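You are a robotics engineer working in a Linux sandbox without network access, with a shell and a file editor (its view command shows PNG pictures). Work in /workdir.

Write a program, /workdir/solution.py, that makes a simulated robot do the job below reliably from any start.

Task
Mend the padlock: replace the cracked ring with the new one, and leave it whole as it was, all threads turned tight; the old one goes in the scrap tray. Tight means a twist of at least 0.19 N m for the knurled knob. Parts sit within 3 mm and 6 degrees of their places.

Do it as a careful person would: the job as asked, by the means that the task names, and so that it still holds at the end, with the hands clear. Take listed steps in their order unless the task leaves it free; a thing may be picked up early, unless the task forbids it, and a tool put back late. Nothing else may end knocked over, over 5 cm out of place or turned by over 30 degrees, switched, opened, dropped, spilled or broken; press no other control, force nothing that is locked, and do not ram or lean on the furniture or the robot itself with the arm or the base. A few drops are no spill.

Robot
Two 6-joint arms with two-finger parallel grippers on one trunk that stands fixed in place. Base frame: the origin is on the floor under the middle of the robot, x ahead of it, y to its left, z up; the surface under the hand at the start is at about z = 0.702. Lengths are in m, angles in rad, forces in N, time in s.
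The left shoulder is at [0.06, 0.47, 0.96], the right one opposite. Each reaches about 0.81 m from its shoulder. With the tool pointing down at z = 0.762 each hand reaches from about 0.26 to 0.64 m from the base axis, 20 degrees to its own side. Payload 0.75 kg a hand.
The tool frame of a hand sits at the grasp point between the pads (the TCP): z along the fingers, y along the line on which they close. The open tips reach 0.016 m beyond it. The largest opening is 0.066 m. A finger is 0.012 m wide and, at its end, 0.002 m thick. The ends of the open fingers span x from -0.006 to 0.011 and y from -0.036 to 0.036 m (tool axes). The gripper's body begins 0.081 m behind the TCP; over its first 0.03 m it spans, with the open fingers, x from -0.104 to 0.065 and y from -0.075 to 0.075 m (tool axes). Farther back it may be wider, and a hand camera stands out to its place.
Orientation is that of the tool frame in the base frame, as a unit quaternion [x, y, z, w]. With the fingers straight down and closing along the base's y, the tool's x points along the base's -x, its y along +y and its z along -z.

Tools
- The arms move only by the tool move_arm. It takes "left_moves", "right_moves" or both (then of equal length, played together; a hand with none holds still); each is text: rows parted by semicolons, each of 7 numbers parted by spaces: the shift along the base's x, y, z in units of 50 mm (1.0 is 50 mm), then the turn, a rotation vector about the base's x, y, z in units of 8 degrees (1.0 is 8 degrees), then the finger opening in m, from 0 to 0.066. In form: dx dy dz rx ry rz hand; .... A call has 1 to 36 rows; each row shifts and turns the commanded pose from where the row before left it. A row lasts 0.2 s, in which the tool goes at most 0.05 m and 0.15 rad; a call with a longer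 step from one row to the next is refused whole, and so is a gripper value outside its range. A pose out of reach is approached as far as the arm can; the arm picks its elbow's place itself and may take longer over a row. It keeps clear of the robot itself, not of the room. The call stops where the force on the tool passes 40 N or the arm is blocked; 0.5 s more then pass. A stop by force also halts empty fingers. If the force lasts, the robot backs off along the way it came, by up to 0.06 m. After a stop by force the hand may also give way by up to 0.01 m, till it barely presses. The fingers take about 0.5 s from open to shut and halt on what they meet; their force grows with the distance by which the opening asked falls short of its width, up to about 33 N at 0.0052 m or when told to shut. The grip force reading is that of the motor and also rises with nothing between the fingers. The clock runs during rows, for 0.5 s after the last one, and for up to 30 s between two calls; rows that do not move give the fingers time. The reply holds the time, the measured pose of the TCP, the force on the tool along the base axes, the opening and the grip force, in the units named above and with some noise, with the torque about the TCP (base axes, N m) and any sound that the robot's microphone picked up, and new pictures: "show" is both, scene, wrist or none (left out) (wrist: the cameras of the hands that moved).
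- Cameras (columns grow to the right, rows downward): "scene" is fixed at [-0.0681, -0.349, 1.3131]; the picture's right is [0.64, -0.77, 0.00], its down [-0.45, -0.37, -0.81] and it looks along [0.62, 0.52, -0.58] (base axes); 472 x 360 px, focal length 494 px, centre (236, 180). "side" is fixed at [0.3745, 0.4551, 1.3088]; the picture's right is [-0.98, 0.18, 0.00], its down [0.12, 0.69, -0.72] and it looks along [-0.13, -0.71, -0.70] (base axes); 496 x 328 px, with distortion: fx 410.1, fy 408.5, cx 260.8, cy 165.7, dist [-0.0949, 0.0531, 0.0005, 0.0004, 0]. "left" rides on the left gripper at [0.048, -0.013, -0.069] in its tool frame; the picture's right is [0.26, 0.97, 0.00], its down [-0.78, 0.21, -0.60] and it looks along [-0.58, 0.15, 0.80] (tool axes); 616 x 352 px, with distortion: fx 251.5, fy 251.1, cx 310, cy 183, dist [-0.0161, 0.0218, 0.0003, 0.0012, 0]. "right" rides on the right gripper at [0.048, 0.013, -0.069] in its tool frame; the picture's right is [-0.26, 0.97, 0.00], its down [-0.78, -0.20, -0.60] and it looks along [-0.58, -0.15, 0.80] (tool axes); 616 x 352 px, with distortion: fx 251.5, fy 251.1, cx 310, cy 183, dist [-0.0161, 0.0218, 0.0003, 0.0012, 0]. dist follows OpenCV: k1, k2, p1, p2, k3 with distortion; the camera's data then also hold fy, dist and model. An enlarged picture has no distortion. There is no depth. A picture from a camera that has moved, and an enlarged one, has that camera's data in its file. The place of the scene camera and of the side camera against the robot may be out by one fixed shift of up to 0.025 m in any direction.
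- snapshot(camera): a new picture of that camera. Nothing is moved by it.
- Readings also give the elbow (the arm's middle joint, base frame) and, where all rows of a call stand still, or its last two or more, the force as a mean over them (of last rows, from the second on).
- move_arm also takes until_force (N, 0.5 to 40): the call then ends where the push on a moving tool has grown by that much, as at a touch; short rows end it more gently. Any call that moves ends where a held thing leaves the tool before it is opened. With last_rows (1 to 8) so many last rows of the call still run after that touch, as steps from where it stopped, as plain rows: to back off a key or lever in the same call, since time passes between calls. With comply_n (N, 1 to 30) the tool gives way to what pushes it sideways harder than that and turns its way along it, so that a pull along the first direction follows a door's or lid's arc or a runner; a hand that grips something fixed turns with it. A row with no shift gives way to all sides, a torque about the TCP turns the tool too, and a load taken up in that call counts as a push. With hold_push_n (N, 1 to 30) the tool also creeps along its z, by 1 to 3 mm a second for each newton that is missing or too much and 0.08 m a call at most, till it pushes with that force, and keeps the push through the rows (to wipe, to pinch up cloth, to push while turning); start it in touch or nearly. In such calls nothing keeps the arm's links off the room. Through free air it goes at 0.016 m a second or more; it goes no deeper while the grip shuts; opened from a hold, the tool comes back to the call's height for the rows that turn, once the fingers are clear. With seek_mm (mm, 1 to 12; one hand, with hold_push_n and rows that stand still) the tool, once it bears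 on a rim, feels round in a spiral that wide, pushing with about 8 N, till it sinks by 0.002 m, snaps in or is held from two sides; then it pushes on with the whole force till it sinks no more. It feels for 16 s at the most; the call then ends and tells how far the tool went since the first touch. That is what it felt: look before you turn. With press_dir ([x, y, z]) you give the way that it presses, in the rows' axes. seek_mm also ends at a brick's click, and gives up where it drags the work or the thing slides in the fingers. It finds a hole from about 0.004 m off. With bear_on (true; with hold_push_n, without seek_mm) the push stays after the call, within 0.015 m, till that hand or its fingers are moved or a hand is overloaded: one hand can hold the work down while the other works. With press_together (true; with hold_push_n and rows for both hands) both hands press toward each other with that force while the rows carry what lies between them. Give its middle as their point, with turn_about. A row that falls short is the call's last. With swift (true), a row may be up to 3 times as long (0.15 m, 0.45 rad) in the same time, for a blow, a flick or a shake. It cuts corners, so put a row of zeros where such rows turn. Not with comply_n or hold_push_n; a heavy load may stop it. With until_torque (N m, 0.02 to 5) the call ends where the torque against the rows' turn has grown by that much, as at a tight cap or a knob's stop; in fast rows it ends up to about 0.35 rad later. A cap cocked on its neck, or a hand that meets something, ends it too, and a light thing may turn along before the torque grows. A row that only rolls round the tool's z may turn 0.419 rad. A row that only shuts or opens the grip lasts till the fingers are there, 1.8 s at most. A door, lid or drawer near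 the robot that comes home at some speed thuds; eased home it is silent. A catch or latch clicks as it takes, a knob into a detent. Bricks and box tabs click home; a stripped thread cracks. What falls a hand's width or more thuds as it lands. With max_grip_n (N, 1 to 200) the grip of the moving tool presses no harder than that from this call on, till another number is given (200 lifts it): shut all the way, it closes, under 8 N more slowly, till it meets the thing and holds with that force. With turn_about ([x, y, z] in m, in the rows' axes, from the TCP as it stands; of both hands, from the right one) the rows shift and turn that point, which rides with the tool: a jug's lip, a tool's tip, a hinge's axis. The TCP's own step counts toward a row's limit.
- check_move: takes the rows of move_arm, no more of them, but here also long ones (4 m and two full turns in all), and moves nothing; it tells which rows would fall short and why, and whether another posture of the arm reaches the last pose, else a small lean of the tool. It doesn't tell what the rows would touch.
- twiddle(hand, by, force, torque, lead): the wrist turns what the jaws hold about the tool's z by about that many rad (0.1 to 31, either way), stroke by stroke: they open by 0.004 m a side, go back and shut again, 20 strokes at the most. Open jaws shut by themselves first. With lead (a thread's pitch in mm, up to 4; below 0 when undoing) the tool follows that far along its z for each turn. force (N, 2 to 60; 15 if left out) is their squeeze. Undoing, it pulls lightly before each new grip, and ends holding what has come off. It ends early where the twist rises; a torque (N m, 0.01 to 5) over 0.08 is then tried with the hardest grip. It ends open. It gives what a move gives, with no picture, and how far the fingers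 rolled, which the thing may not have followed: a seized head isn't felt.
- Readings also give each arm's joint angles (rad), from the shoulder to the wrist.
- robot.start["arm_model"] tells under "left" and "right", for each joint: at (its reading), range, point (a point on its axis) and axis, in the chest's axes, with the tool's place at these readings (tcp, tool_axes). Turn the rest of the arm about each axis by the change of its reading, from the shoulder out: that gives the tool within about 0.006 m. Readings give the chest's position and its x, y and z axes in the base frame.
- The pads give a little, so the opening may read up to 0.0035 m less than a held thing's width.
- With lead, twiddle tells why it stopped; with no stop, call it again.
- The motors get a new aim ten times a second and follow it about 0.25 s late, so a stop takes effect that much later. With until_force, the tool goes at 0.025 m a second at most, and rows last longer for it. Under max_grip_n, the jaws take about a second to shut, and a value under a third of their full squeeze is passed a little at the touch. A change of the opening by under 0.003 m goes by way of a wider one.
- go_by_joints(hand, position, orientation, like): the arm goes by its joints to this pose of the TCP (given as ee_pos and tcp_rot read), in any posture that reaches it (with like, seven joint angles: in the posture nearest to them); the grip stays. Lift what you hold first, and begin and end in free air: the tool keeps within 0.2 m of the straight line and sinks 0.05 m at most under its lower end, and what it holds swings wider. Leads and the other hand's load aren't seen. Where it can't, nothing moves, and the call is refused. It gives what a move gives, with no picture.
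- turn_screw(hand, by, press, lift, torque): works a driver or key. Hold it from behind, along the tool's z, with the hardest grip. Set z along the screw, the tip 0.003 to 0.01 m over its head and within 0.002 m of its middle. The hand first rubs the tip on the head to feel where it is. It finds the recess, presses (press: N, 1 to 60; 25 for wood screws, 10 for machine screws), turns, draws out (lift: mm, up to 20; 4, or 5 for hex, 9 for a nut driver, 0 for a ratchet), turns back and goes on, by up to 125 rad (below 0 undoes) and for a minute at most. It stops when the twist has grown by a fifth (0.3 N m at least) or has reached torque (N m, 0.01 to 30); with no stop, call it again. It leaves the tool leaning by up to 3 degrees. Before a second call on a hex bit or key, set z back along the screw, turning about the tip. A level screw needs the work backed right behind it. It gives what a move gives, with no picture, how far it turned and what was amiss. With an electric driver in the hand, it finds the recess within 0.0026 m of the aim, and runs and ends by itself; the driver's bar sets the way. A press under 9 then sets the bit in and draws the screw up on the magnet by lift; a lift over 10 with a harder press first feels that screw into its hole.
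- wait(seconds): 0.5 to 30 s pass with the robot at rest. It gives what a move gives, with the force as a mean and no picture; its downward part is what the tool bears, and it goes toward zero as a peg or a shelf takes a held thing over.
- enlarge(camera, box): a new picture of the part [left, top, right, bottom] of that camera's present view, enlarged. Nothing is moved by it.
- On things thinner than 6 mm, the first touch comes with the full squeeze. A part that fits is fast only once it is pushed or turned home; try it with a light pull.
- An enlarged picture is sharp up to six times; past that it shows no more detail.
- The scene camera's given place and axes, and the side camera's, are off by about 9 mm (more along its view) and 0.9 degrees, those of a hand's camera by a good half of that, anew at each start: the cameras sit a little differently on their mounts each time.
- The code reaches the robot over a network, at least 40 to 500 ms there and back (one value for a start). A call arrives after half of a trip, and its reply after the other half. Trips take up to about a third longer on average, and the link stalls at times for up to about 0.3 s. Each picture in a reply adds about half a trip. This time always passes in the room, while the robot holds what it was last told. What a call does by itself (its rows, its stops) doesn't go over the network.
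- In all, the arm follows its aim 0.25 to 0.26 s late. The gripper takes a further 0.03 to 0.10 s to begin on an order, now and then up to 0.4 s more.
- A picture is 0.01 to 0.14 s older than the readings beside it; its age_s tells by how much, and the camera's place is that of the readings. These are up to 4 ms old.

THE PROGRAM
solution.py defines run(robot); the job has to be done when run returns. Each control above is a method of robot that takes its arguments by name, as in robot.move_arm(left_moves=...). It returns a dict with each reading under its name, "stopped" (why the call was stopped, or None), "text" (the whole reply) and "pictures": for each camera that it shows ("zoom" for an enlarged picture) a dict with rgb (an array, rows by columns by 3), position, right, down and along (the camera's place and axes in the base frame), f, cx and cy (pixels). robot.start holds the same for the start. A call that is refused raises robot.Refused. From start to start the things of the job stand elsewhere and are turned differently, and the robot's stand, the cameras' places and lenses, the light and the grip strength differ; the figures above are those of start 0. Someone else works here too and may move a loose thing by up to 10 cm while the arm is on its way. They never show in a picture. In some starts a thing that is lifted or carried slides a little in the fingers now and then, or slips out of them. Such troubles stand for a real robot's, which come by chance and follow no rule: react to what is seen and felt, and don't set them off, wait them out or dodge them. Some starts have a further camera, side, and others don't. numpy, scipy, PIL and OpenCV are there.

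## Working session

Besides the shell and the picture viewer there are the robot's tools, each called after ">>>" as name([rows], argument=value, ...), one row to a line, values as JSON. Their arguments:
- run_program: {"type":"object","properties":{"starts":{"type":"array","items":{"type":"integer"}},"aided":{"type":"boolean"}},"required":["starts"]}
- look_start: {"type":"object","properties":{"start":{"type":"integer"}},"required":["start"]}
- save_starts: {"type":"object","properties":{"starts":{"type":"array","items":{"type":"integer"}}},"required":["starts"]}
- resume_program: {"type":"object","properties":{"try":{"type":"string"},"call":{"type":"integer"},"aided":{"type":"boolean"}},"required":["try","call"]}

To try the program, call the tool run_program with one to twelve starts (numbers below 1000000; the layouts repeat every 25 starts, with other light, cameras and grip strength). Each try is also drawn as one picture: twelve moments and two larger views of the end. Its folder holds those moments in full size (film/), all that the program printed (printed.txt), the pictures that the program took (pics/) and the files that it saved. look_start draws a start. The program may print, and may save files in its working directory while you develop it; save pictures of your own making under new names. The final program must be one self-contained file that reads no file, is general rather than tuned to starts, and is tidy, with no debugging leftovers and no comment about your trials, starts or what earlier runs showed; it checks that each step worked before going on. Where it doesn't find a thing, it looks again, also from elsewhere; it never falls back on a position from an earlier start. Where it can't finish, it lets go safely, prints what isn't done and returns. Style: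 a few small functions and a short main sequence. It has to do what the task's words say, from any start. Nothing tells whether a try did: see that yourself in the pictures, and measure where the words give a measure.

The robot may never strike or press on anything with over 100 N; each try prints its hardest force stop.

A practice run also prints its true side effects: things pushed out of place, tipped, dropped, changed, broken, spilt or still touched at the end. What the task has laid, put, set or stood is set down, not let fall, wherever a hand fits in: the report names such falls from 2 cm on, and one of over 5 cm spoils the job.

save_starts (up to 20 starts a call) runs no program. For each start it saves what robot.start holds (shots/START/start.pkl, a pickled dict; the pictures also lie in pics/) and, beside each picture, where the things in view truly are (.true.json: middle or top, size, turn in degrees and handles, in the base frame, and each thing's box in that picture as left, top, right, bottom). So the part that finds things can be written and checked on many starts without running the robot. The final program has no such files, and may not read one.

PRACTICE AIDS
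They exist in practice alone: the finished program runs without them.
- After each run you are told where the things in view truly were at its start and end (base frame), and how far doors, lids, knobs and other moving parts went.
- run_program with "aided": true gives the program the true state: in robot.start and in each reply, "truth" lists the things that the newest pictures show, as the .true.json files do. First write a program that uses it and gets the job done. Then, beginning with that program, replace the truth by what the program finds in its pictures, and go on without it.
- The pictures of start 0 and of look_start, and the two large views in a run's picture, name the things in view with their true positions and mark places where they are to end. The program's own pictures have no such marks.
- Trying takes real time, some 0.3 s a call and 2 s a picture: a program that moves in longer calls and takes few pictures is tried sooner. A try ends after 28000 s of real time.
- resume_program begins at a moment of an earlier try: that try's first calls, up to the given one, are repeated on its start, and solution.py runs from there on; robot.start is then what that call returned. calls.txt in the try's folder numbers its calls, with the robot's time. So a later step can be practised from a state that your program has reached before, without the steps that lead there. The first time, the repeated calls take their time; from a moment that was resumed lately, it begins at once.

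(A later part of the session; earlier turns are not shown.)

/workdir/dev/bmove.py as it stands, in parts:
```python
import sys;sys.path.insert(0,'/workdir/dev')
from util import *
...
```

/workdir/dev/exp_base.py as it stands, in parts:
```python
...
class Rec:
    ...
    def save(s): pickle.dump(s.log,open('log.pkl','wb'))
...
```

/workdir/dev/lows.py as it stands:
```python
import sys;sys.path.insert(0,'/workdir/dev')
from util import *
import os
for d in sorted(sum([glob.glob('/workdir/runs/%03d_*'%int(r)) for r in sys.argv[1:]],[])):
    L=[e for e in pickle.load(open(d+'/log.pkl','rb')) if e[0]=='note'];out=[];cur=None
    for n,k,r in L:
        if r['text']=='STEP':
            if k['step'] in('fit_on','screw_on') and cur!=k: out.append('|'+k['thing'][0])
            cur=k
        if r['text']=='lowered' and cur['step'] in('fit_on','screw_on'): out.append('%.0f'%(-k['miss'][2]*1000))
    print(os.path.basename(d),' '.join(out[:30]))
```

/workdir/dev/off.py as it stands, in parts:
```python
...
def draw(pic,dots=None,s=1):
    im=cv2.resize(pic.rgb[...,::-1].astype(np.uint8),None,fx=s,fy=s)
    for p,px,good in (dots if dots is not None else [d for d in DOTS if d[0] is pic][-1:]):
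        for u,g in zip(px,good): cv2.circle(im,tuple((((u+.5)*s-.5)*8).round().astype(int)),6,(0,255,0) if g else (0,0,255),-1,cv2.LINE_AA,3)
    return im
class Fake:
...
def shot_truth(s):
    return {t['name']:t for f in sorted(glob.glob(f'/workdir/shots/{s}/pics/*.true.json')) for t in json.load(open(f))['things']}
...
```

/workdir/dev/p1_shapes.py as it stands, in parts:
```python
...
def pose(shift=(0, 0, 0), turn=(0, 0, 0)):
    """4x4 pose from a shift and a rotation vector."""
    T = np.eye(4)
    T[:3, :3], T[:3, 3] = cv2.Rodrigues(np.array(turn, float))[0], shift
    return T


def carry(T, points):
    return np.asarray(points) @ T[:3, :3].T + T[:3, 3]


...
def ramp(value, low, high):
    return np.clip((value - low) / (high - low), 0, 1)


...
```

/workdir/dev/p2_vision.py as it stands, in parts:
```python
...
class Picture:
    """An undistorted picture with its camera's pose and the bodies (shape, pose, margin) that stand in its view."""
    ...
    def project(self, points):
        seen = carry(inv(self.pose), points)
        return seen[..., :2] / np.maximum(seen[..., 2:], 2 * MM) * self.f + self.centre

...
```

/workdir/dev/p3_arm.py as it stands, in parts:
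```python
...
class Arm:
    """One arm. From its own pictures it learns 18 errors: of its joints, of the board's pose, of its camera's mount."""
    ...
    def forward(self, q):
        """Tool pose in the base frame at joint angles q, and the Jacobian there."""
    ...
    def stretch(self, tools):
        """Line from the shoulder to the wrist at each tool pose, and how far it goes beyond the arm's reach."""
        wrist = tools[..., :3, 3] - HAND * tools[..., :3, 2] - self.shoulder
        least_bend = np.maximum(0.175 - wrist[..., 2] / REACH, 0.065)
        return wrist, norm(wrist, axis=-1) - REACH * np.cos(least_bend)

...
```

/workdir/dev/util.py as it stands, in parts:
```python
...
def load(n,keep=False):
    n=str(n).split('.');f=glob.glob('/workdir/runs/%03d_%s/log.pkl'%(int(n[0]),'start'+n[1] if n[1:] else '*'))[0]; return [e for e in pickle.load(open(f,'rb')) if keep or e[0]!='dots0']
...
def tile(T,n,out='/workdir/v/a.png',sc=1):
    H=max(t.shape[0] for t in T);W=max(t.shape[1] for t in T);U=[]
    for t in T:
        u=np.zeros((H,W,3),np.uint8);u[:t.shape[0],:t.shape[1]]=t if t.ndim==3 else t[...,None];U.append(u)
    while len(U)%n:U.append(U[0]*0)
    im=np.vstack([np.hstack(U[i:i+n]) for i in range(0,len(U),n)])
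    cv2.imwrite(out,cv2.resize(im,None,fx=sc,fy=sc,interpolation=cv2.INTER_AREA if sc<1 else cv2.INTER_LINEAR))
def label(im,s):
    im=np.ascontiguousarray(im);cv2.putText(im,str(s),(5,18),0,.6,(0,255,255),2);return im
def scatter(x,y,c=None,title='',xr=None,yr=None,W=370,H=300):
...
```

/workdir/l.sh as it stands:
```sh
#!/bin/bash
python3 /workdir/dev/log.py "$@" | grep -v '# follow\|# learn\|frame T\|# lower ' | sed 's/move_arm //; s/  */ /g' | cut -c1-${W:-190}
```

```bash
cd /workdir; ./l.sh 24.23 0 30 | cut -c1-200 | tail -14; ./l.sh 24.18 130 338 | grep '#' | grep -v settle | cut -c1-150 | head -70; python3 dev/lows.py 23 24
```

```text
0 # STEP step=survey thing=
4 # match thing=wood score=0.683 T=[411.7 -15.3 712. ] yaw 0.0 tilt 0.0
13 # match thing=red score=0.5281 T=[-70.1 137.8 4. ] yaw -90.0 tilt 0.0
13 # match thing=blue score=0.4727 T=[93.8 49.3 4. ] yaw 0.0 tilt 0.0
13 # match thing=red score=0.5399 T=[-67.7 135.3 4. ] yaw -90.0 tilt 0.0
13 # match thing=blue score=0.4806 T=[93.8 47.7 4. ] yaw 0.0 tilt 0.0
13 # calibrated seen=[np.True_, np.True_, np.True_]
25 # calibrated seen=[np.True_, np.True_, np.True_]
29 # inspect thing=scrap tray share=0.78 T=[-58.5 134.7 8.6] yaw -1.4 tilt 5.1
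132 # inspect thing=knob step=[-0.1 -0.1 0.3][ 0. -0. -0.] share=0.6736 T=[-1.5 -0.8 88.6] yaw -0.0 tilt 0.0
136 # closed miss=[0.3 0.8 0.8][ 0.4 -0.8 -0. ] opening=0.0255
137 # loosen twist=0.001233 step=[0.4 0. 0.2][ 0.4 0. 22.6]
139 # pull step=[1.1 0.6 7.2][ 0.1 -0.2 0.2] pull=1.1
140 # lifted pull=2.3
141 # inspect thing=knob step=[ 0.3 0.3 -1.1][-1.1 0.5 0.3] share=0.7042 T=[ -0.9 -1.9 122. ] yaw 0.2 tilt 1.4
141 # held step=[ 0.4 -0.2 0. ][ 0.3 -1.4 -166.4]
142 # set down T=[-60. -10. 11.1] yaw -178.6 tilt 0.9 tool=[-58.9 -9.5 20.2] yaw -165.0 tilt 180.0
148 # lowered miss=[-0.5 -0.1 -1. ][ 0.1 0.1 -0.2]
151 # inspect thing=knob step=[1.8 1.2 0.3][ 0. -0.1 1.2] share=0.5656 T=[-57.7 -8.8 11.3] yaw -177.2 tilt 0.1
151 # STEP step=set_aside thing=knob
151 # STEP step=set_aside thing=end plate
154 # inspect thing=end plate step=[-0.9 -1.8 0.5][ 0.1 -0.3 1.3] share=0.8415 T=[18.1 -1.8 65.5] yaw 1.3 tilt 0.3
154 # pick T=[18.1 -1.8 65.5] yaw 1.3 tilt 0.3 tool=[18.8 -1.8 81.2] yaw -178.7 tilt 169.7
158 # closed miss=[ 1.1 -0.4 1.9][-0.2 0.1 -0.2] opening=0.0357
159 # pull step=[-0.1 -0.5 10.8][-0.2 0.1 0.2] pull=3.9
160 # lifted pull=3.5
161 # inspect thing=end plate step=[ 0.2 -0.1 -0.2][ 0.2 -0.2 -0.2] share=0.797 T=[ 18.1 -2.7 103.9] yaw 1.3 tilt 0.4
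161 # held step=[-1.6 -0.1 -0. ][0. 9.9 0.3]
162 # set down T=[-60. -70. 7.1] yaw -90.3 tilt 4.9 tool=[-59.9 -70.7 21.2] yaw 90.0 tilt 175.0
171 # lowered miss=[-0.8 -1.7 -1. ][-0.2 0. -0.1]
175 # inspect thing=end plate step=[-0.3 -1.9 -0.8][ 0.2 0. -0.4] share=0.7926 T=[-59.4 -70.1 3.2] yaw -90.7 tilt 0.2
175 # STEP step=set_aside thing=end plate
175 # STEP step=scrap thing=cracked ring
178 # inspect thing=cracked ring step=[-1. -1.2 0.8][-0.1 -0.1 -0.8] share=0.9158 T=[-1. -1.2 54.8] yaw -0.8 tilt 0.1
178 # pick T=[-1. -1.2 54.8] yaw -0.8 tilt 0.1 tool=[-2.6 -5.6 68.6] yaw 71.2 tilt 175.0
181 # closed miss=[-0.2 0.3 1. ][-0. 0.2 -0.2] opening=0.0333
182 # pull step=[-0.6 -0.8 8.8][-0.1 0.3 -0. ] pull=2.3
183 # lifted pull=2.5
185 # inspect thing=cracked ring step=[-0.3 0.7 -0.3][1.2 1.3 0.3] share=0.7985 T=[-3.4 -2.5 86.6] yaw -0.7 tilt 2.0
185 # held step=[ 0.8 -0.5 -0. ][ 5.3 -1.4 -108. ]
188 # inspect thing=scrap tray step=[ 4.1 0.4 -0.1][ 0.1 0. -3.4] share=0.2952 T=[ 11.1 -118.3 2.7] yaw -3.2 tilt 1.6
188 # TROUBLE why=the scrap tray is not where it should be
188 # STEP step=scrap thing=cracked ring
197 # inspect thing=scrap tray share=0.8295 T=[ 7.5 -116.8 11. ] yaw -95.5 tilt 0.0
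200 # inspect thing=scrap tray step=[ 2.6 -0.1 -0.1][-0. 0. -0.] share=0.8434 T=[ 10.2 -116.9 10.9] yaw -95.5 tilt 0.0
200 # set down T=[ 10.2 -116.9 11.4] yaw -101.9 tilt 1.8 tool=[ 5.2 -114.6 24.5] yaw -30.0 tilt 175.0
205 # lowered miss=[-0.8 0.2 -0.9][ 0.4 0. -0. ]
209 # inspect thing=cracked ring step=[-0.8 -1.8 -2.2][ 0.1 -0. -1.3] share=0 T=[ 10.1 -118.9 7.8] yaw -103.1 tilt 0.1
209 # TROUBLE why=the cracked ring is not where it should be
209 # STEP step=scrap thing=cracked ring
223 # inspect thing=cracked ring share=0.9027 T=[ 11.6 -119.1 9.9] yaw -91.0 tilt 0.0
223 # STEP step=fit_on thing=new ring
223 # seated miss=[ -14.2 -122.7 45. ][ -0.4 0.7 -111.3]
230 # inspect thing=new ring step=[-1.4 1.9 -1.3][ 0. 0. -0.3] share=0.9337 T=[ 12.1 124.4 7.7] yaw 112.3 tilt 0.7
230 # letters score=0.12 flip=0 turn=19 seen=0
230 # pick T=[ 12.1 124.4 7.7] yaw 112.3 tilt 0.7 tool=[ 1.7 119.9 20.2] yaw 21.9 tilt 149.7
236 # closed miss=[-0.4 0.5 -0.9][0. 0.1 0. ] opening=0.0339
237 # lifted pull=2.2
239 # inspect thing=new ring step=[-0.3 -0.2 0. ][-0.1 0.4 0.1] share=0.9373 T=[ 12.7 124.1 43.5] yaw 112.2 tilt 0.8
239 # letters score=0.12 flip=0 turn=19 seen=0
239 # held step=[-0.9 0.1 3.9][-23.8 -23.9 87.6]
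243 # inspect thing=new ring step=[-0. -0.1 -0.4][-0.8 0.1 0.1] share=0.9243 T=[ 2.2 0.9 101.3] yaw 0.0 tilt 0.8
243 # letters score=0.12 flip=0 turn=19 seen=0
243 # held step=[-1. 0.1 4.3][-23.3 -23.3 87.6]
256 # lowered miss=[-0.5 0.7 -1.6][-0.2 -0.2 -0. ]
260 # inspect thing=new ring step=[-0.2 0.1 1. ][-0. 0. -0.2] share=0.9158 T=[-0.4 -1.3 55. ] yaw 0.3 tilt 0.0
260 # letters score=0.12 flip=0 turn=19 seen=0
260 # STEP step=fit_on thing=new ring
260 # seated miss=[-0.2 0.2 -1. ][ 0. -0. 0.4]
260 # STEP step=fit_on thing=end plate
260 # seated miss=[77.8 69.2 61.8][-0.1 -0.2 91.4]
267 # inspect thing=end plate step=[0.4 1.6 0.5][0.1 0. 0.4] share=0.825 T=[-59.1 -68.5 3.7] yaw -90.2 tilt 0.3
267 # pick T=[-59.1 -68.5 3.7] yaw -90.2 tilt 0.3 tool=[-59. -65. 17.7] yaw -90.2 tilt 179.7
273 # closed miss=[ 0.1 -0.5 -1.1][-0.2 0.4 -0.1] opening=0.0357
274 # lifted pull=3.4
275 # inspect thing=end plate step=[0.1 0.2 0.7][-1.3 -0.2 -0. ] share=0.7349 T=[-57.7 -67.6 43.7] yaw -90.2 tilt 0.9
275 # held step=[ 0.3 -0.1 0.3][ -2.2 -0.2 -179.9]
277 # inspect thing=end plate step=[-0.4 0.1 -4.3][-0.1 -1.1 -0.3] share=0.7413 T=[17.5 2. 95.6] yaw -0.5 tilt 1.0
277 # held step=[ 0. -0.1 4.6][ -3.9 -0.5 -179.5]
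023_start11 |n 2 1 |e 2 |k 3 0
023_start22 |n 11 0 |e 1 |k 2 -0
024_start1 |n 13 2 |e 6 0 |k 0
024_start18 |n 2 |e 43 9 13 22
024_start20 |n 12 1 |e 1 |k 1
024_start21 |n 1 |e 17 2 |k 0
024_start23 
024_start24 |n 1 |e 0 |k 3 3 3 -0
024_start3 |n 2 |e 1 |k 0
024_start6 |n 1 |e 19 6 2 |k 0
024_start7 |n 1 |e 0 |k 0
024_start8 |n 2 1 |e 2 |k 2 -0
```

```bash
cd /workdir && python3 dev/log.py 24.23 24 36 | cut -c1-250 | grep -v 'learn\|frame T'; sed -n 30,36p runs/024_start23/calls.txt | cut -c1-330; python3 dev/log.py 24.18 276 300 -t | cut -c1-210 | grep -v 'learn' | head -50
```

```text
24   # follow miss=[-0.1  1.   0.1][-0.1  0.1  0.1] err=[-2.2 -3.5  6.1  2.9 -2.8 -0.6] sag=[ -1.1 -21.3 -10.6   0.2   0.2  -0.1]
25   # calibrated seen=[np.True_, np.True_, np.True_]
26   # follow miss=[-1.6  1.1 -4.2][ 0.6  0.3 -0.1] err=[ 2.7  8.8  2.5 -5.  -0.8  3.7] sag=[ -1.1 -21.4 -10.   -0.    0.    0.8]
28   # follow miss=[-1.1 -1.7 -1.3][-0.1 -0.  -0.3] err=[ 3.9  3.2 -0.6  1.  -4.4 -2.2] sag=[ -0.2 -20.6 -10.1  -0.   -1.1   0.8]
29   # inspect thing=scrap tray share=0.78 T=[-58.5 134.7   8.6] yaw -1.4 tilt 5.1
30   # follow miss=[ 1.  -1.5  1. ][-0.4 -0.1  0.4] err=[ 0.6 -0.1 -0.8  7.9 -4.7  0.4] sag=[ -0.2 -20.7 -10.3   2.   -2.2   0.8]
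33   # follow miss=[-11.4 -52.8  46.8][-2.2 -7.  -9.9] err=[ 91.  -56.3 -35.3 -49.  -30.8 -63.7] sag=[ 22.6 -34.7 -19.1 -10.3  -9.9 -15.2]
35   # TROUBLE why=row 1 steps farther than a row can; nothing moved
35   # STEP step=survey thing=
36   # TROUBLE why=row 1 steps farther than a row can; nothing moved
36   # STEP step=survey thing=
30 71.2 s move_arm
31 71.3 s enlarge
32 71.5 s enlarge
33 75.9 s move_arm
34 76.0 s enlarge
35 76.2 s enlarge
36 77.3 s move_arm
276   # follow miss=[ 0.7 -1.3 -0.1][-0.1 -0.1  0. ] err=[-1.6 -3.4  7.  -2.3 -2.8 -2.2] sag=[ -0.8 -29.1 -11.3   1.1  -1.9  -1.3]
277      T knob [0.416, -0.061, 0.723] -33.0/0 | frame [0.491, -0.052, 0.751] -89.0/0
277   # frame T=[ 0.8 -1.2  0. ] yaw 1.0 tilt 0.0 share=0.6667
277   # inspect thing=end plate step=[-0.4  0.1 -4.3][-0.1 -1.1 -0.3] share=0.7413 T=[17.5  2.  95.6] yaw -0.5 tilt 1.0
277   # held step=[ 0.  -0.1  4.6][  -3.9   -0.5 -179.5]
277   # settle miss=[ 2.6 -2.9 -8.1][-0.2  0.9  1.6]
278   # follow miss=[-1.  -1.2 -0.8][-0.3  0.2 -0.1] err=[ 0.4 -5.5 13.5 -2.  -2.3  2.7] sag=[ -0.8 -29.5  -9.4   0.6  -2.5  -1.3]
278   # settle miss=[-0.9 -1.2 -0. ][ 0.5  1.7 -0.2]
279   # follow miss=[-2.4 -2.3 -9.7][-0.7  0.8  0.2] err=[ -0.2   4.4  23.9   1.  -10.2  -4.3] sag=[ -0.8 -31.   -5.    0.6  -5.1  -1.3]
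279   # settle miss=[ -2.4  -2.3 -10.6][0.1 2.2 0.2]
280   # follow miss=[ -2.9  -5.  -18.9][-1.5  1.5 -0.2] err=[-2.3 28.2  6.7 -1.   2.1  2. ] sag=[ -1.3 -24.   -3.3   0.6  -4.6  -1.3]
280   # settle miss=[ -2.9  -5.  -18.9][-1.6  1.6 -0.2]
281   # follow miss=[ -4.6  -4.7 -24. ][-1.7  1.8  0.1] err=[-0.3 31.3 17.4  0.  -4.7 -3. ] sag=[ -1.4 -16.1   1.1   0.6  -5.7  -1.3]
281   # settle miss=[ -4.6  -4.7 -24. ][-1.8  1.9  0.1]
282   # follow miss=[ -4.8  -4.2 -25.8][-1.7  1.9 -0.1] err=[  0.   32.4  21.3   1.5 -10.1   2. ] sag=[-1.4 -8.   6.4  0.6 -8.2 -1.3]
282   # settle miss=[ -4.8  -4.2 -25.8][-1.8  2.  -0.1]
283   # follow miss=[-1.7 -1.9 -6.9][-0.7  0.7  0.2] err=[ -0.1  18.7 -14.3  -0.6  13.7  -3. ] sag=[-1.4 -3.4  2.8  0.6 -4.8 -1.3]
283   # settle miss=[-1.7 -1.9 -6.9][-0.8  0.8  0.2]
284   # follow miss=[0.8 0.6 1.4][-0.  -0.1 -0.3] err=[  0.1  11.6 -27.9  -0.7  15.3   5.8] sag=[-1.4 -0.5 -2.7  0.6 -1.  -1.3]
284   # settle miss=[0.8 0.6 0. ][-0.2  0.1 -0.3]
285   # follow miss=[ -3.2  -3.  -19.4][-1.1  1.1  0.4] err=[  0.3  15.   34.8  -0.3 -23.2  -7.1] sag=[-1.4  0.   4.9  0.6 -6.8 -1.3]
285   # settle miss=[ -3.2  -3.  -18. ][-1.4  1.4  0.4]
286   # follow miss=[-1.1 -0.4 -3. ][-0.3  0.5 -0.1] err=[  0.3  15.9 -21.6   1.6  15.9   2. ] sag=[-1.4  4.  -0.3  0.6 -2.8 -1.3]
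286   # settle miss=[-1.1 -0.4 -0. ][-0.4  0.6 -0.1]
287   # follow miss=[-0.6 -0.5 -2.4][-0.2  0.2 -0.2] err=[ 0.3  4.1 -0.4 -0.7  1.5  3.4] sag=[-1.4  4.2 -0.8  0.6 -2.5 -1.3]
287   # settle miss=[-0.6 -0.5 -5.3][-0.6  0.5 -0.2]
288   # follow miss=[-0.2 -0.5 -2.4][-0.3  0.3  0. ] err=[ -0.4  13.3 -18.6   0.2  12.1  -0.1] sag=[-1.4  7.5 -4.7  0.6  0.5 -1.3]
288   # settle miss=[-0.2 -0.5 -0. ][-0.6  0.5  0. ]
289   # follow miss=[-0.9 -1.  -2.8][-0.3  0.2 -0. ] err=[ 0.2 -3.2 15.9 -1.1 -7.3 -0.1] sag=[-1.4  7.5 -4.7  0.6  0.5 -1.3]
289   # lower miss=[-0.9 -1.  -2.8][-0.6  0.5 -0. ] pull=-1.6
290   # follow miss=[-1.4 -1.  -5.3][-0.4  0.5  0. ] err=[ 0.3 10.9 -4.   0.5  4.4 -0. ] sag=[-1.4  7.5 -4.7  0.6  0.5 -1.3]
290   # lower miss=[-1.4 -0.9 -5.3][-0.6  0.6  0. ] pull=-1.9
291   # follow miss=[ -6.   -5.4 -28.6][-1.9  2.1 -0.1] err=[  0.   30.1  35.1   1.6 -15.7   0.4] sag=[-1.4  7.5 -4.7  0.6  0.5 -1.3]
291   # lower miss=[ -6.   -5.3 -28.6][-2.1  2.2 -0.1] pull=-3.3
291   # lowered miss=[ -6.   -5.3 -43.1][-2.1  2.2 -0.1]
293   # follow miss=[ 1.6  1.7 14.6][ 0.5 -0.7  0.2] err=[  1.  -10.8 -27.4  -2.7  24.1  -1.8] sag=[-1.4  7.5 -4.7  0.6  0.5 -1.3]
293   # lower miss=[ 1.6  1.7 14.6][ 0.  -0.4  0.2] pull=-5
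294   # follow miss=[ 2.   2.1 12.6][ 0.6 -0.7 -0.1] err=[  0.2  -9.5 -23.4  -0.2  16.9   3.2] sag=[-1.4  7.5 -4.7  0.6  0.5 -1.3]
294   # lower miss=[ 2.1  2.2 12.6][-0.  -0.4 -0.1] pull=-2.1
295   # follow miss=[1.  1.9 9.4][ 0.5 -0.5  0.2] err=[  0.9 -12.1  -7.1   0.9   6.6  -2. ] sag=[-1.4  7.5 -4.7  0.6  0.5 -1.3]
295   # lower miss=[1.  2.  9.3][-0.2 -0.2  0.2] pull=-3.8
296   # follow miss=[0.9 0.3 7.3][ 0.1 -0.2 -0.3] err=[ -0.1  -4.3 -15.7  -1.5  16.1   5.6] sag=[-1.4  7.5 -4.7  0.6  0.5 -1.3]
296   # lower miss=[0.9 0.3 7.2][-0.8 -0.  -0.3] pull=1.2
297   # follow miss=[0.9 0.2 4.1][-0.1 -0.4 -0. ] err=[ 1.2 -2.9 -8.2 -5.8  7.2  2.1] sag=[-1.4  7.5 -4.7  0.6  0.5 -1.3]
297   # lower miss=[0.9 0.2 4.1][-1.  -0.1 -0. ] pull=-3.7
298   # follow miss=[0.7 0.  0.6][ 0.1 -0.3 -0. ] err=[-0.  -5.   7.8 -2.3 -7.3  0.2] sag=[-1.4  7.5 -4.7  0.6  0.5 -1.3]
298   # lower miss=[0.7 0.  0.6][-1.  -0.1 -0. ] pull=-10.3
299   # follow miss=[-0.1 -0.6 -2.6][-0.2 -0.1 -0.1] err=[ 0.4 -0.4  9.3 -3.1 -7.9  1.2] sag=[-1.4  7.5 -4.7  0.6  0.5 -1.3]
299   # lower miss=[-0.  -0.5 -2.6][-1.1 -0.  -0.1] pull=-18.1
299   # lowered miss=[-0.  -0.5 -9.1][-1.1 -0.  -0.1]
```

```bash
cd /workdir && cat > /tmp/t.py <<'E'
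import sys;sys.path.insert(0,'dev')
from util import *
L=[e for e in load('24.23') if e[0] not in('note','dots')]
r=L[33][2];print(r['text'][:900]);print(list(L[33][1]))
L=[e for e in load('24.18') if e[0] not in('note','dots')]
for c in range(274,312):
    n,k,r=L[c]
    if n=='enlarge': continue
    rows=np.array([[float(v) for v in x.split()] for x in k['right_moves'].split(';')]) if 'right_moves' in k else np.zeros((1,7))
    print(c,(rows.sum(0)[:3]*50).round(1),(np.array(r['right_ee_pos'])*1000).round(1),r['right_force'],np.array(r['right_joint angles'])[J],r['right_opening'],r['text'][:70].split('\n')[0] if not r['text'].startswith('time') else '')
E
python3 /tmp/t.py
```

```text
time: 75.9
left_ee_pos: [0.5178, 0.1027, 0.779]
left_tcp_rot: [0.02, 0.997, -0.033, 0.062]
left_force: [-8.6, 17.8, -26.3]
left_wrist_torque: [-3.1, 0.92, 1.81]
left_opening: 0.0659
left_grip_force: 0.1
left_joint angles: [0.684, 0.956, 0.0, 0.979, -0.03, 1.068, 0.656]
left_elbow: [0.276, 0.293, 1.084]
right_ee_pos: [0.3281, -0.4228, 1.0492]
right_tcp_rot: [0.023, 1.0, -0.01, -0.003]
right_force: [1.3, 0.5, 0.0]
right_wrist_torque: [-0.01, -0.01, -0.04]
right_opening: 0.0659
right_grip_force: 0.1
right_joint angles: [0.188, -0.279, 0.0, 1.904, -0.019, 1.529, 0.234]
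right_elbow: [0.0348, -0.4749, 1.2651]
left joints allow a turn about the tool's z of: [3.491, -2.443]
chest position: [0.0002, 0.0002, 0.9601]
chest axes: [[1.0, 0.0, -0.0003], [0.0, 1.0, -0.0006], [0.0003, 0.0006, 1.0]]
['left_moves']
274 [ 1.3  2.2 49.1] [ 413.9 -112.5  771. ] [1.1, 2.0, -3.4] [ 0.768  0.738  1.442  0.075  0.908 -0.754] 0.0357 
276 [72.1 60.1 49.1] [487.  -45.8 828.1] [-3.8, -3.9, -1.4] [ 0.75   1.143  0.438  0.096  1.541 -2.344] 0.0357 
278 [  0.7  -0.7 -10.2] [490.5 -47.5 820.6] [0.2, 0.7, -0.7] [ 0.75   1.162  0.424  0.079  1.534 -2.374] 0.0357 
279 [0.3 0.6 8.3] [492.  -46.4 830.4] [-0.5, -1.7, -0.9] [ 0.75   1.159  0.401  0.077  1.552 -2.367] 0.0357 
280 [  0.   -2.9 -10.5] [492.6 -43.8 839.2] [-3.5, -1.6, 0.5] [ 0.744  1.152  0.386  0.106  1.56  -2.382] 0.0357 
281 [-0.5 -1.5 -4.8] [494.3 -44.1 844.3] [-5.8, -4.7, 2.7] [ 0.742  1.148  0.375  0.105  1.567 -2.377] 0.0357 
282 [-2.9  0.5 -6. ] [494.5 -44.6 846.1] [-7.1, -5.7, 2.1] [ 0.74   1.148  0.372  0.103  1.573 -2.382] 0.0357 
283 [-1.3 -1.2 -6.5] [491.4 -46.8 827.1] [-4.4, -4.7, -0.2] [ 0.74   1.162  0.407  0.105  1.548 -2.377] 0.0357 
284 [-0.2 -0.2  0.1] [488.9 -49.2 818.7] [-7.1, -6.1, 0.9] [ 0.74   1.161  0.435  0.105  1.538 -2.386] 0.0357 
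285 [1.9 1.8 6.4] [492.9 -45.8 838.3] [-12.2, -10.3, 1.4] [ 0.74   1.147  0.4    0.105  1.555 -2.374] 0.0357 
286 [ -2.6  -2.4 -10.8] [490.8 -48.2 823.1] [-4.1, -3.9, 1.0] [ 0.74   1.164  0.414  0.103  1.546 -2.382] 0.0357 
287 [ 1.2  1.6 11.8] [490.3 -48.1 825.5] [-3.3, -2.1, 1.5] [ 0.74   1.161  0.415  0.106  1.55  -2.384] 0.0357 
288 [ -0.6  -1.  -10.8] [489.9 -48.1 822.5] [-10.6, -9.1, 1.0] [ 0.74   1.155  0.433  0.106  1.536 -2.381] 0.0357 
289 [-0.5 -0.5 -0.8] [490.6 -47.6 823. ] [-5.3, -3.6, 1.6] [ 0.74   1.162  0.417  0.106  1.543 -2.381] 0.0357 
290 [-0. -0. -4.] [491.1 -47.7 821.5] [-4.9, -4.8, 1.9] [ 0.74   1.164  0.421  0.105  1.536 -2.381] 0.0357 
291 [ 0.2  0.2 -4. ] [495.7 -43.5 841. ] [-12.7, -10.5, 3.3] [ 0.74   1.148  0.386  0.105  1.55  -2.382] 0.0357 
292 [-0. -0.  0.] [492.5 -46.6 830.1] [-13.4, -11.7, 3.2] [ 0.74   1.155  0.408  0.105  1.546 -2.384] 0.0357 
293 [-0.7 -0.1 16.1] [488.1 -50.2 813.5] [4.1, 3.0, 5.0] [ 0.74   1.169  0.436  0.11   1.538 -2.379] 0.0357 
294 [ 3.1  2.3 11.6] [487.6 -50.7 811.5] [3.6, 3.7, 2.1] [ 0.738  1.161  0.459  0.11   1.522 -2.386] 0.0357 
295 [ 0.4  0.3 -4. ] [488.7 -50.5 810.8] [4.1, 2.8, 3.8] [ 0.738  1.159  0.466  0.11   1.511 -2.382] 0.0357 
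296 [-0.2  0.4 -3.9] [488.9 -48.9 809. ] [-0.3, -0.2, -1.2] [ 0.738  1.154  0.482  0.115  1.492 -2.391] 0.0357 
297 [ 0.  -0.5 -4.1] [488.9 -48.8 808.2] [-0.7, -0.3, 3.7] [ 0.737  1.152  0.49   0.119  1.484 -2.388] 0.0357 
298 [ -0.8  -1.3 -11.8] [489.1 -48.6 807.7] [-4.6, -3.7, 10.3] [ 0.737  1.157  0.482  0.119  1.487 -2.388] 0.0357 
299 [ -1.6  -1.4 -11.8] [489.9 -48.  806.9] [-6.7, -6.0, 18.1] [ 0.737  1.162  0.473  0.12   1.489 -2.389] 0.0357 
300 [-0. -0.  0.] [492.  -47.8 806.1] [-2.9, -2.8, 15.6] [ 0.735  1.173  0.456  0.117  1.492 -2.388] 0.0357 
301 [-1.1  0.1  0.2] [490.9 -49.  809.6] [-10.8, -9.7, 2.1] [ 0.735  1.166  0.456  0.119  1.504 -2.391] 0.0357 
302 [ 0.5  0.5 -4. ] [492.3 -46.4 811.4] [-5.7, -6.6, 4.2] [ 0.733  1.171  0.442  0.126  1.499 -2.391] 0.0357 
303 [ 0. -0. -0.] [495.9 -49.2 817.7] [-15.4, -13.8, 2.8] [ 0.728  1.162  0.436  0.124  1.51  -2.393] 0.0357 
304 [-0.3 -0.4 16.4] [490.2 -49.1 818.2] [-8.5, -7.6, 1.9] [ 0.728  1.164  0.435  0.145  1.532 -2.402] 0.0357 
305 [ 0.6  0.5 -4.1] [492.6 -45.9 823.5] [-6.4, -5.7, 1.9] [ 0.726  1.164  0.417  0.148  1.531 -2.396] 0.0357 
306 [-0.2 -0.7 -4. ] [492.6 -45.8 824.3] [-8.0, -6.8, 2.0] [ 0.726  1.162  0.417  0.148  1.529 -2.395] 0.0357 
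307 [ 0.2  0.2 -4. ] [492.  -46.9 820.1] [-11.0, -9.2, 3.7] [ 0.728  1.166  0.426  0.147  1.524 -2.396] 0.0357 
308 [-0. -0.  0.] [494.4 -45.3 834. ] [-13.1, -11.4, 5.0] [ 0.726  1.155  0.4    0.145  1.543 -2.4  ] 0.0357 
311 [-78.7 -73.9 -17.1] [ 406.4 -131.4  757.4] [3.7, 3.4, -3.3] [ 0.75   0.745  1.484  0.075  0.916 -1.037] 0.0357 
```

```bash
cd /workdir && ls runs/024_start23/film | head -20; python3 - <<'E'
import sys;sys.path.insert(0,'/workdir/dev')
from util import *
F=sorted(glob.glob('/workdir/runs/024_start23/film/*.png'))
print([cv2.imread(f).shape for f in F[-3:]])
L=[e for e in load('24.23') if e[0] not in('note','dots')]
print(L[32][2]['left_ee_pos'],L[32][2]['left_tcp_rot'],L[32][2]['left_joint angles'],L[32][2]['left_force']);print(L[33][1]['left_moves'].replace('00;',';'))
for c in (34,35,36):print(L[c][2]['left_ee_pos'],L[c][2]['left_force'])
tile([cv2.imread(f) for f in F[7:11]],2)
E
```

```text
00_0s.png
01_1s.png
02_12s.png
03_18s.png
04_36s.png
05_50s.png
06_57s.png
07_71s.png
08_77s.png
09_82s.png
10_94s.png
11_96s.png
[(400, 640, 3), (400, 640, 3), (400, 640, 3)]Traceback (most recent call last):
  File "<stdin>", line 6, in <module>
KeyError: 'left_ee_pos'
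```

View /workdir/v/a.png

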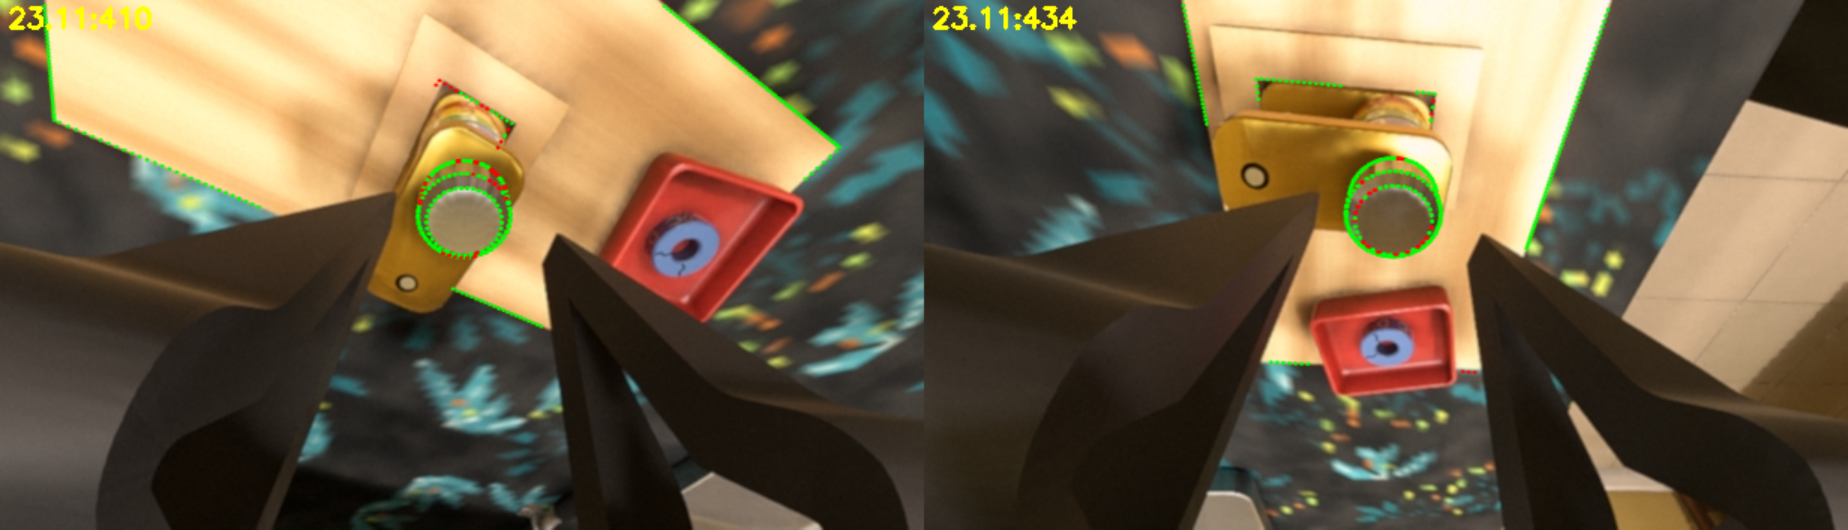

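```bash
cd /workdir && python3 - <<'E'
import sys;sys.path.insert(0,'/workdir/dev')
from util import *
F=sorted(glob.glob('/workdir/runs/024_start23/film/*.png'))
L=[e for e in load('24.23') if e[0] not in('note','dots')]
print(L[30][2]['left_ee_pos'],L[30][2]['left_tcp_rot'],L[30][2]['left_joint angles'],L[30][2]['left_force'])
tile([cv2.imread(f) for f in F[7:9]]+[L[0][2]['pictures'][n]['rgb'][...,::-1] for n in('scene','side') if n in L[0][2]['pictures']],2)
E
```

```text
[0.5425, 0.1087, 0.7652] [-0.589, 0.718, -0.242, -0.282] [0.419, 1.065, 0.0, 1.007, 0.88, 1.054, 1.342] [-4.1, 1.3, 1.8]
```

View /workdir/v/a.png

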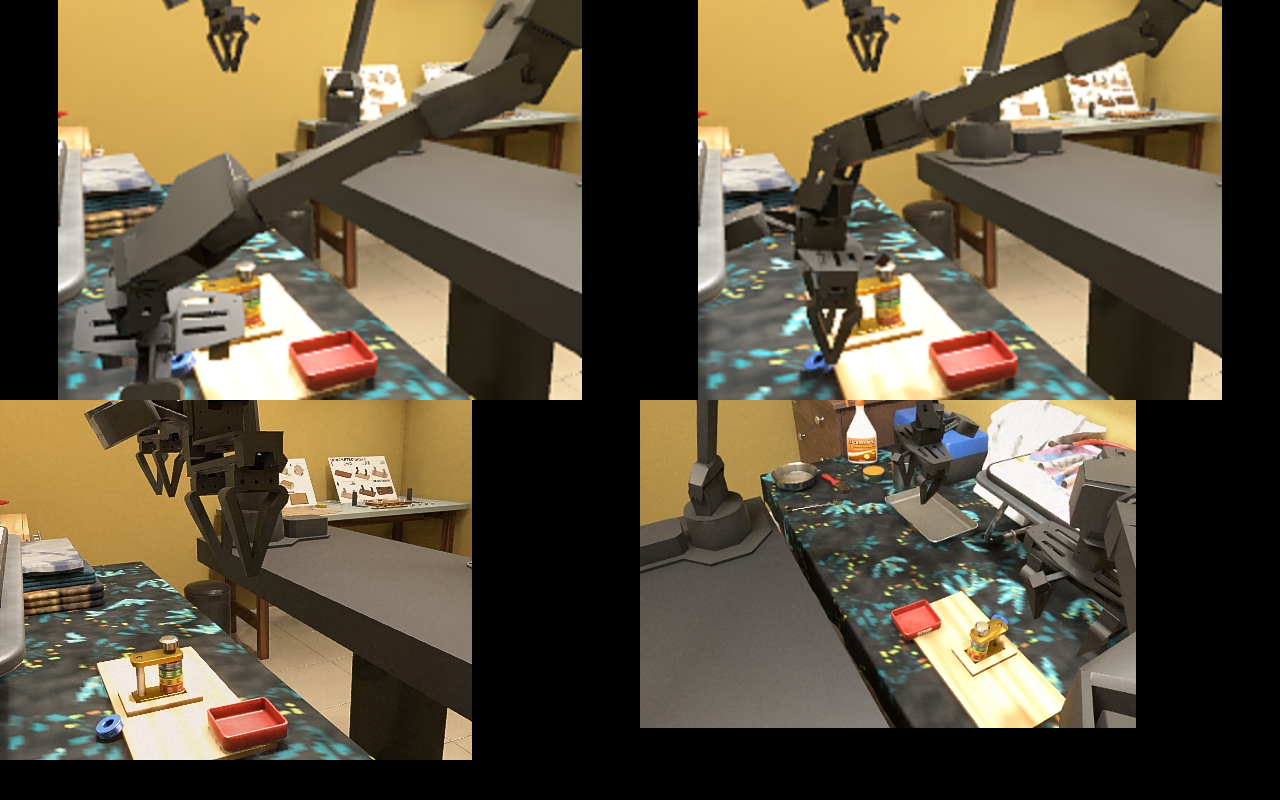

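```bash
cd /workdir && export OMP_NUM_THREADS=1 && cat > /tmp/t.py <<'E'
exec(open('/workdir/dev/off.py').read())
T=[]
def line(im,pic,a,b,col,s,t=None):
    u=(pic.project(np.linspace(a,b,20))*s).astype(np.int32);cv2.polylines(im,[u],False,col,1,cv2.LINE_AA)
for st,cam in ((23,'side'),(23,'scene'),(0,'scene'),(3,'side'),(18,'scene'),(24,'scene')):
    S=pickle.load(open(f'shots/{st}/start.pkl','rb'))
    if cam not in S['pictures']: cam='scene'
    pic=Picture(S['pictures'][cam]);B=np.r_[shot_truth(st)['mending board']['centre'][:2],0];s=1.4;im=draw(pic,[],s)
    for x,col in((.2,(0,255,0)),(.25,(255,0,255))): line(im,pic,B+[x,-.3,.942],B+[x,.3,.942],col,s)
    for n in('left','right'):
        P=pose(S[n+'_ee_pos'],Rot.from_quat(S[n+'_tcp_rot']).as_rotvec())
        for x in(-.1,-.125,-.15): line(im,pic,carry(P,[x,0,-.081]),carry(P,[x,0,-.181]),(0,0,255),s)
        for z in(-.081,-.131,-.181): line(im,pic,carry(P,[0,0,z]),carry(P,[-.15,0,z]),(0,0,255),s)
        line(im,pic,carry(P,[0,0,.016]),carry(P,[0,0,-.181]),(0,255,255),s)
    T.append(label(im,st))
tile(T,3)
E
python3 /tmp/t.py
```

```text
(no output)
```

View /workdir/v/a.png

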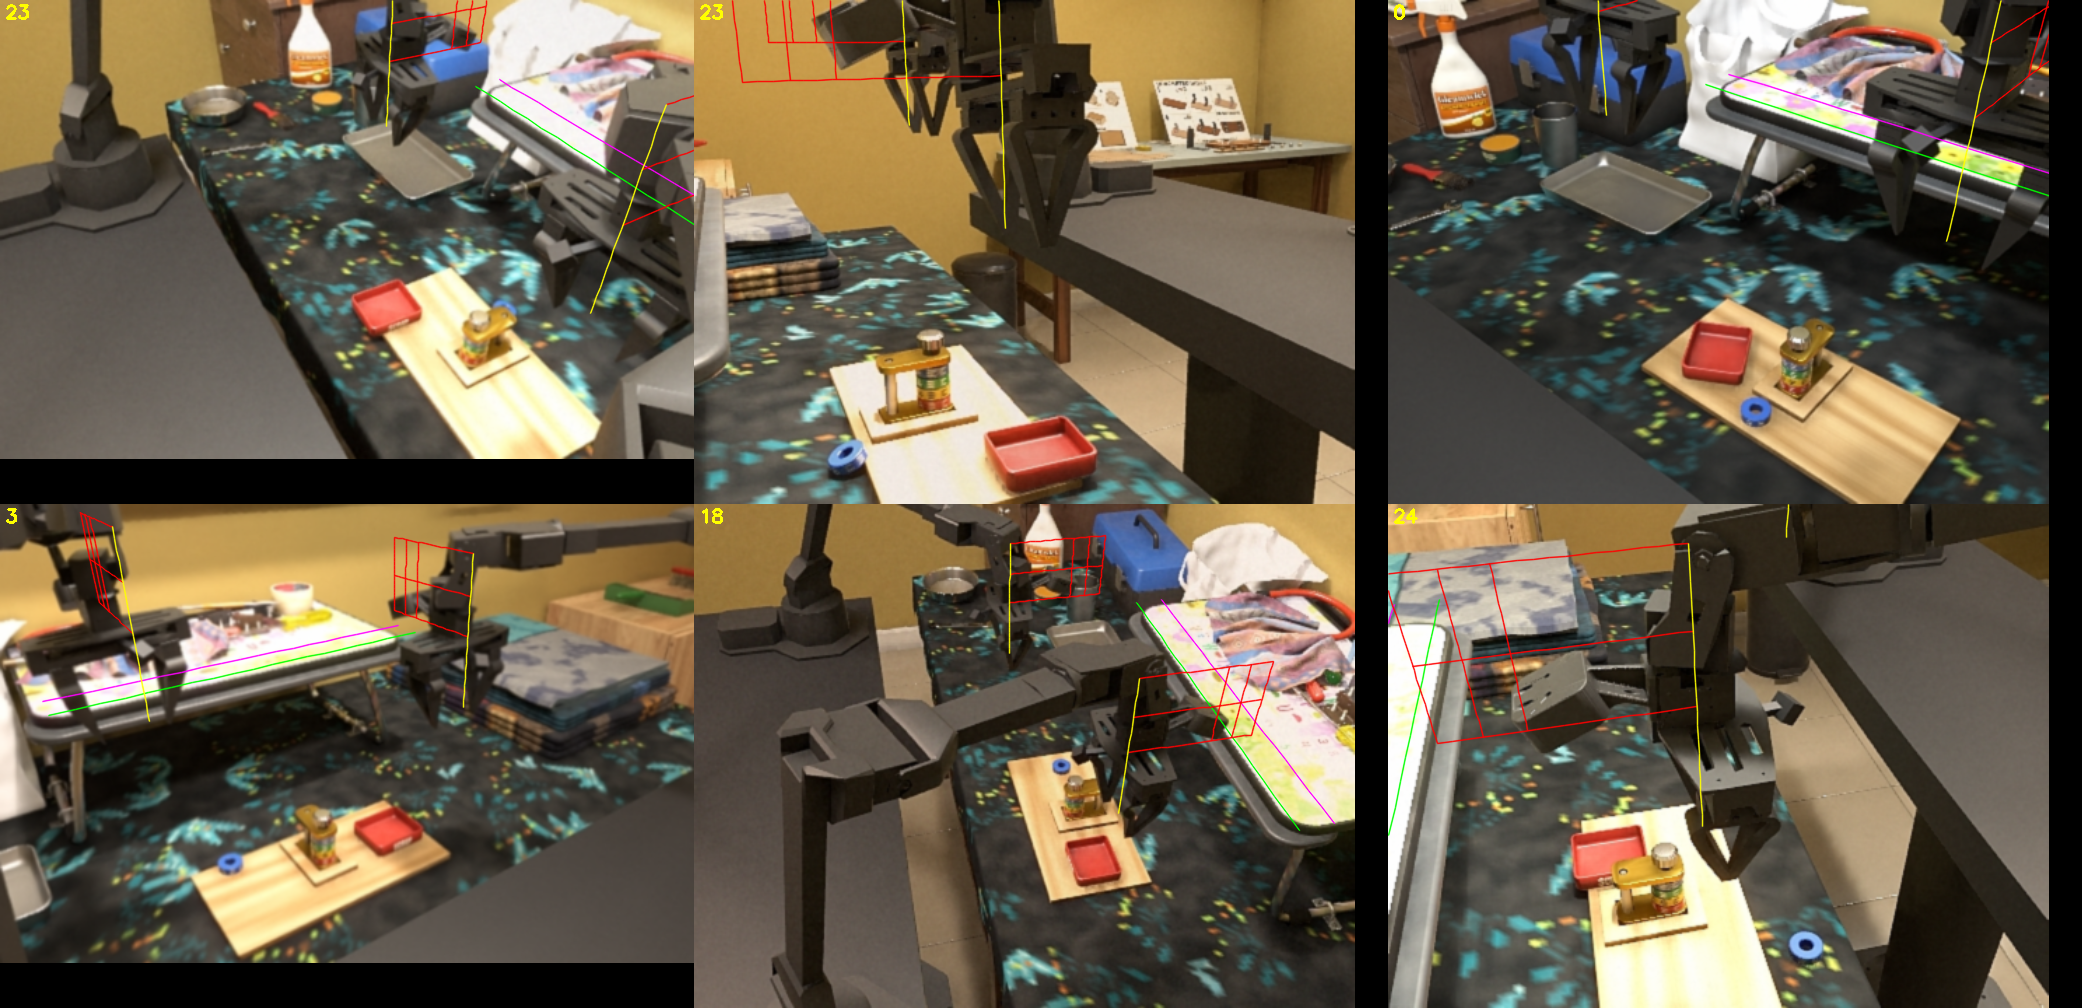

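```bash
cd /workdir && export OMP_NUM_THREADS=1 && cat > /tmp/t.py <<'E'
exec(open('/workdir/dev/off.py').read())
D=[]
for d in sorted(glob.glob('runs/02[234]_*')+glob.glob('runs/019_*')):
    L=pickle.load(open(d+'/log.pkl','rb'));S=L[0][2];A={n:Arm(Fake(S),n) for n in('left','right')};last=None
    for i,(n,k,r) in enumerate(L[:-1]):
        if n=='move_arm': a='left' if 'left_moves' in k else 'right';last=r
        if n=='note' and r['text']=='follow' and L[i+1][2]['text']=='settle':
            q=np.array(last[a+'_joint angles'])[J];w,over=A[a].stretch(A[a].forward(q)[0])
            D.append([q[2],k['miss'][2]*1000,over*1000,w[2]*1000,q[1]])
D=np.array(D);np.save('/tmp/D.npy',D);D=D[D[:,0]<1.1]
tile([scatter(D[:,0],D[:,1],ramp(D[:,3],-50,100),'z miss/j3',W=560,H=400),scatter(D[:,2],D[:,1],ramp(D[:,3],-50,100),'z miss/over',W=560,H=400),scatter(D[:,0],D[:,2],ramp(D[:,3],-50,100),'over/j3',W=460,H=400)],3)
E
python3 /tmp/t.py
```

```text
(no output)
```

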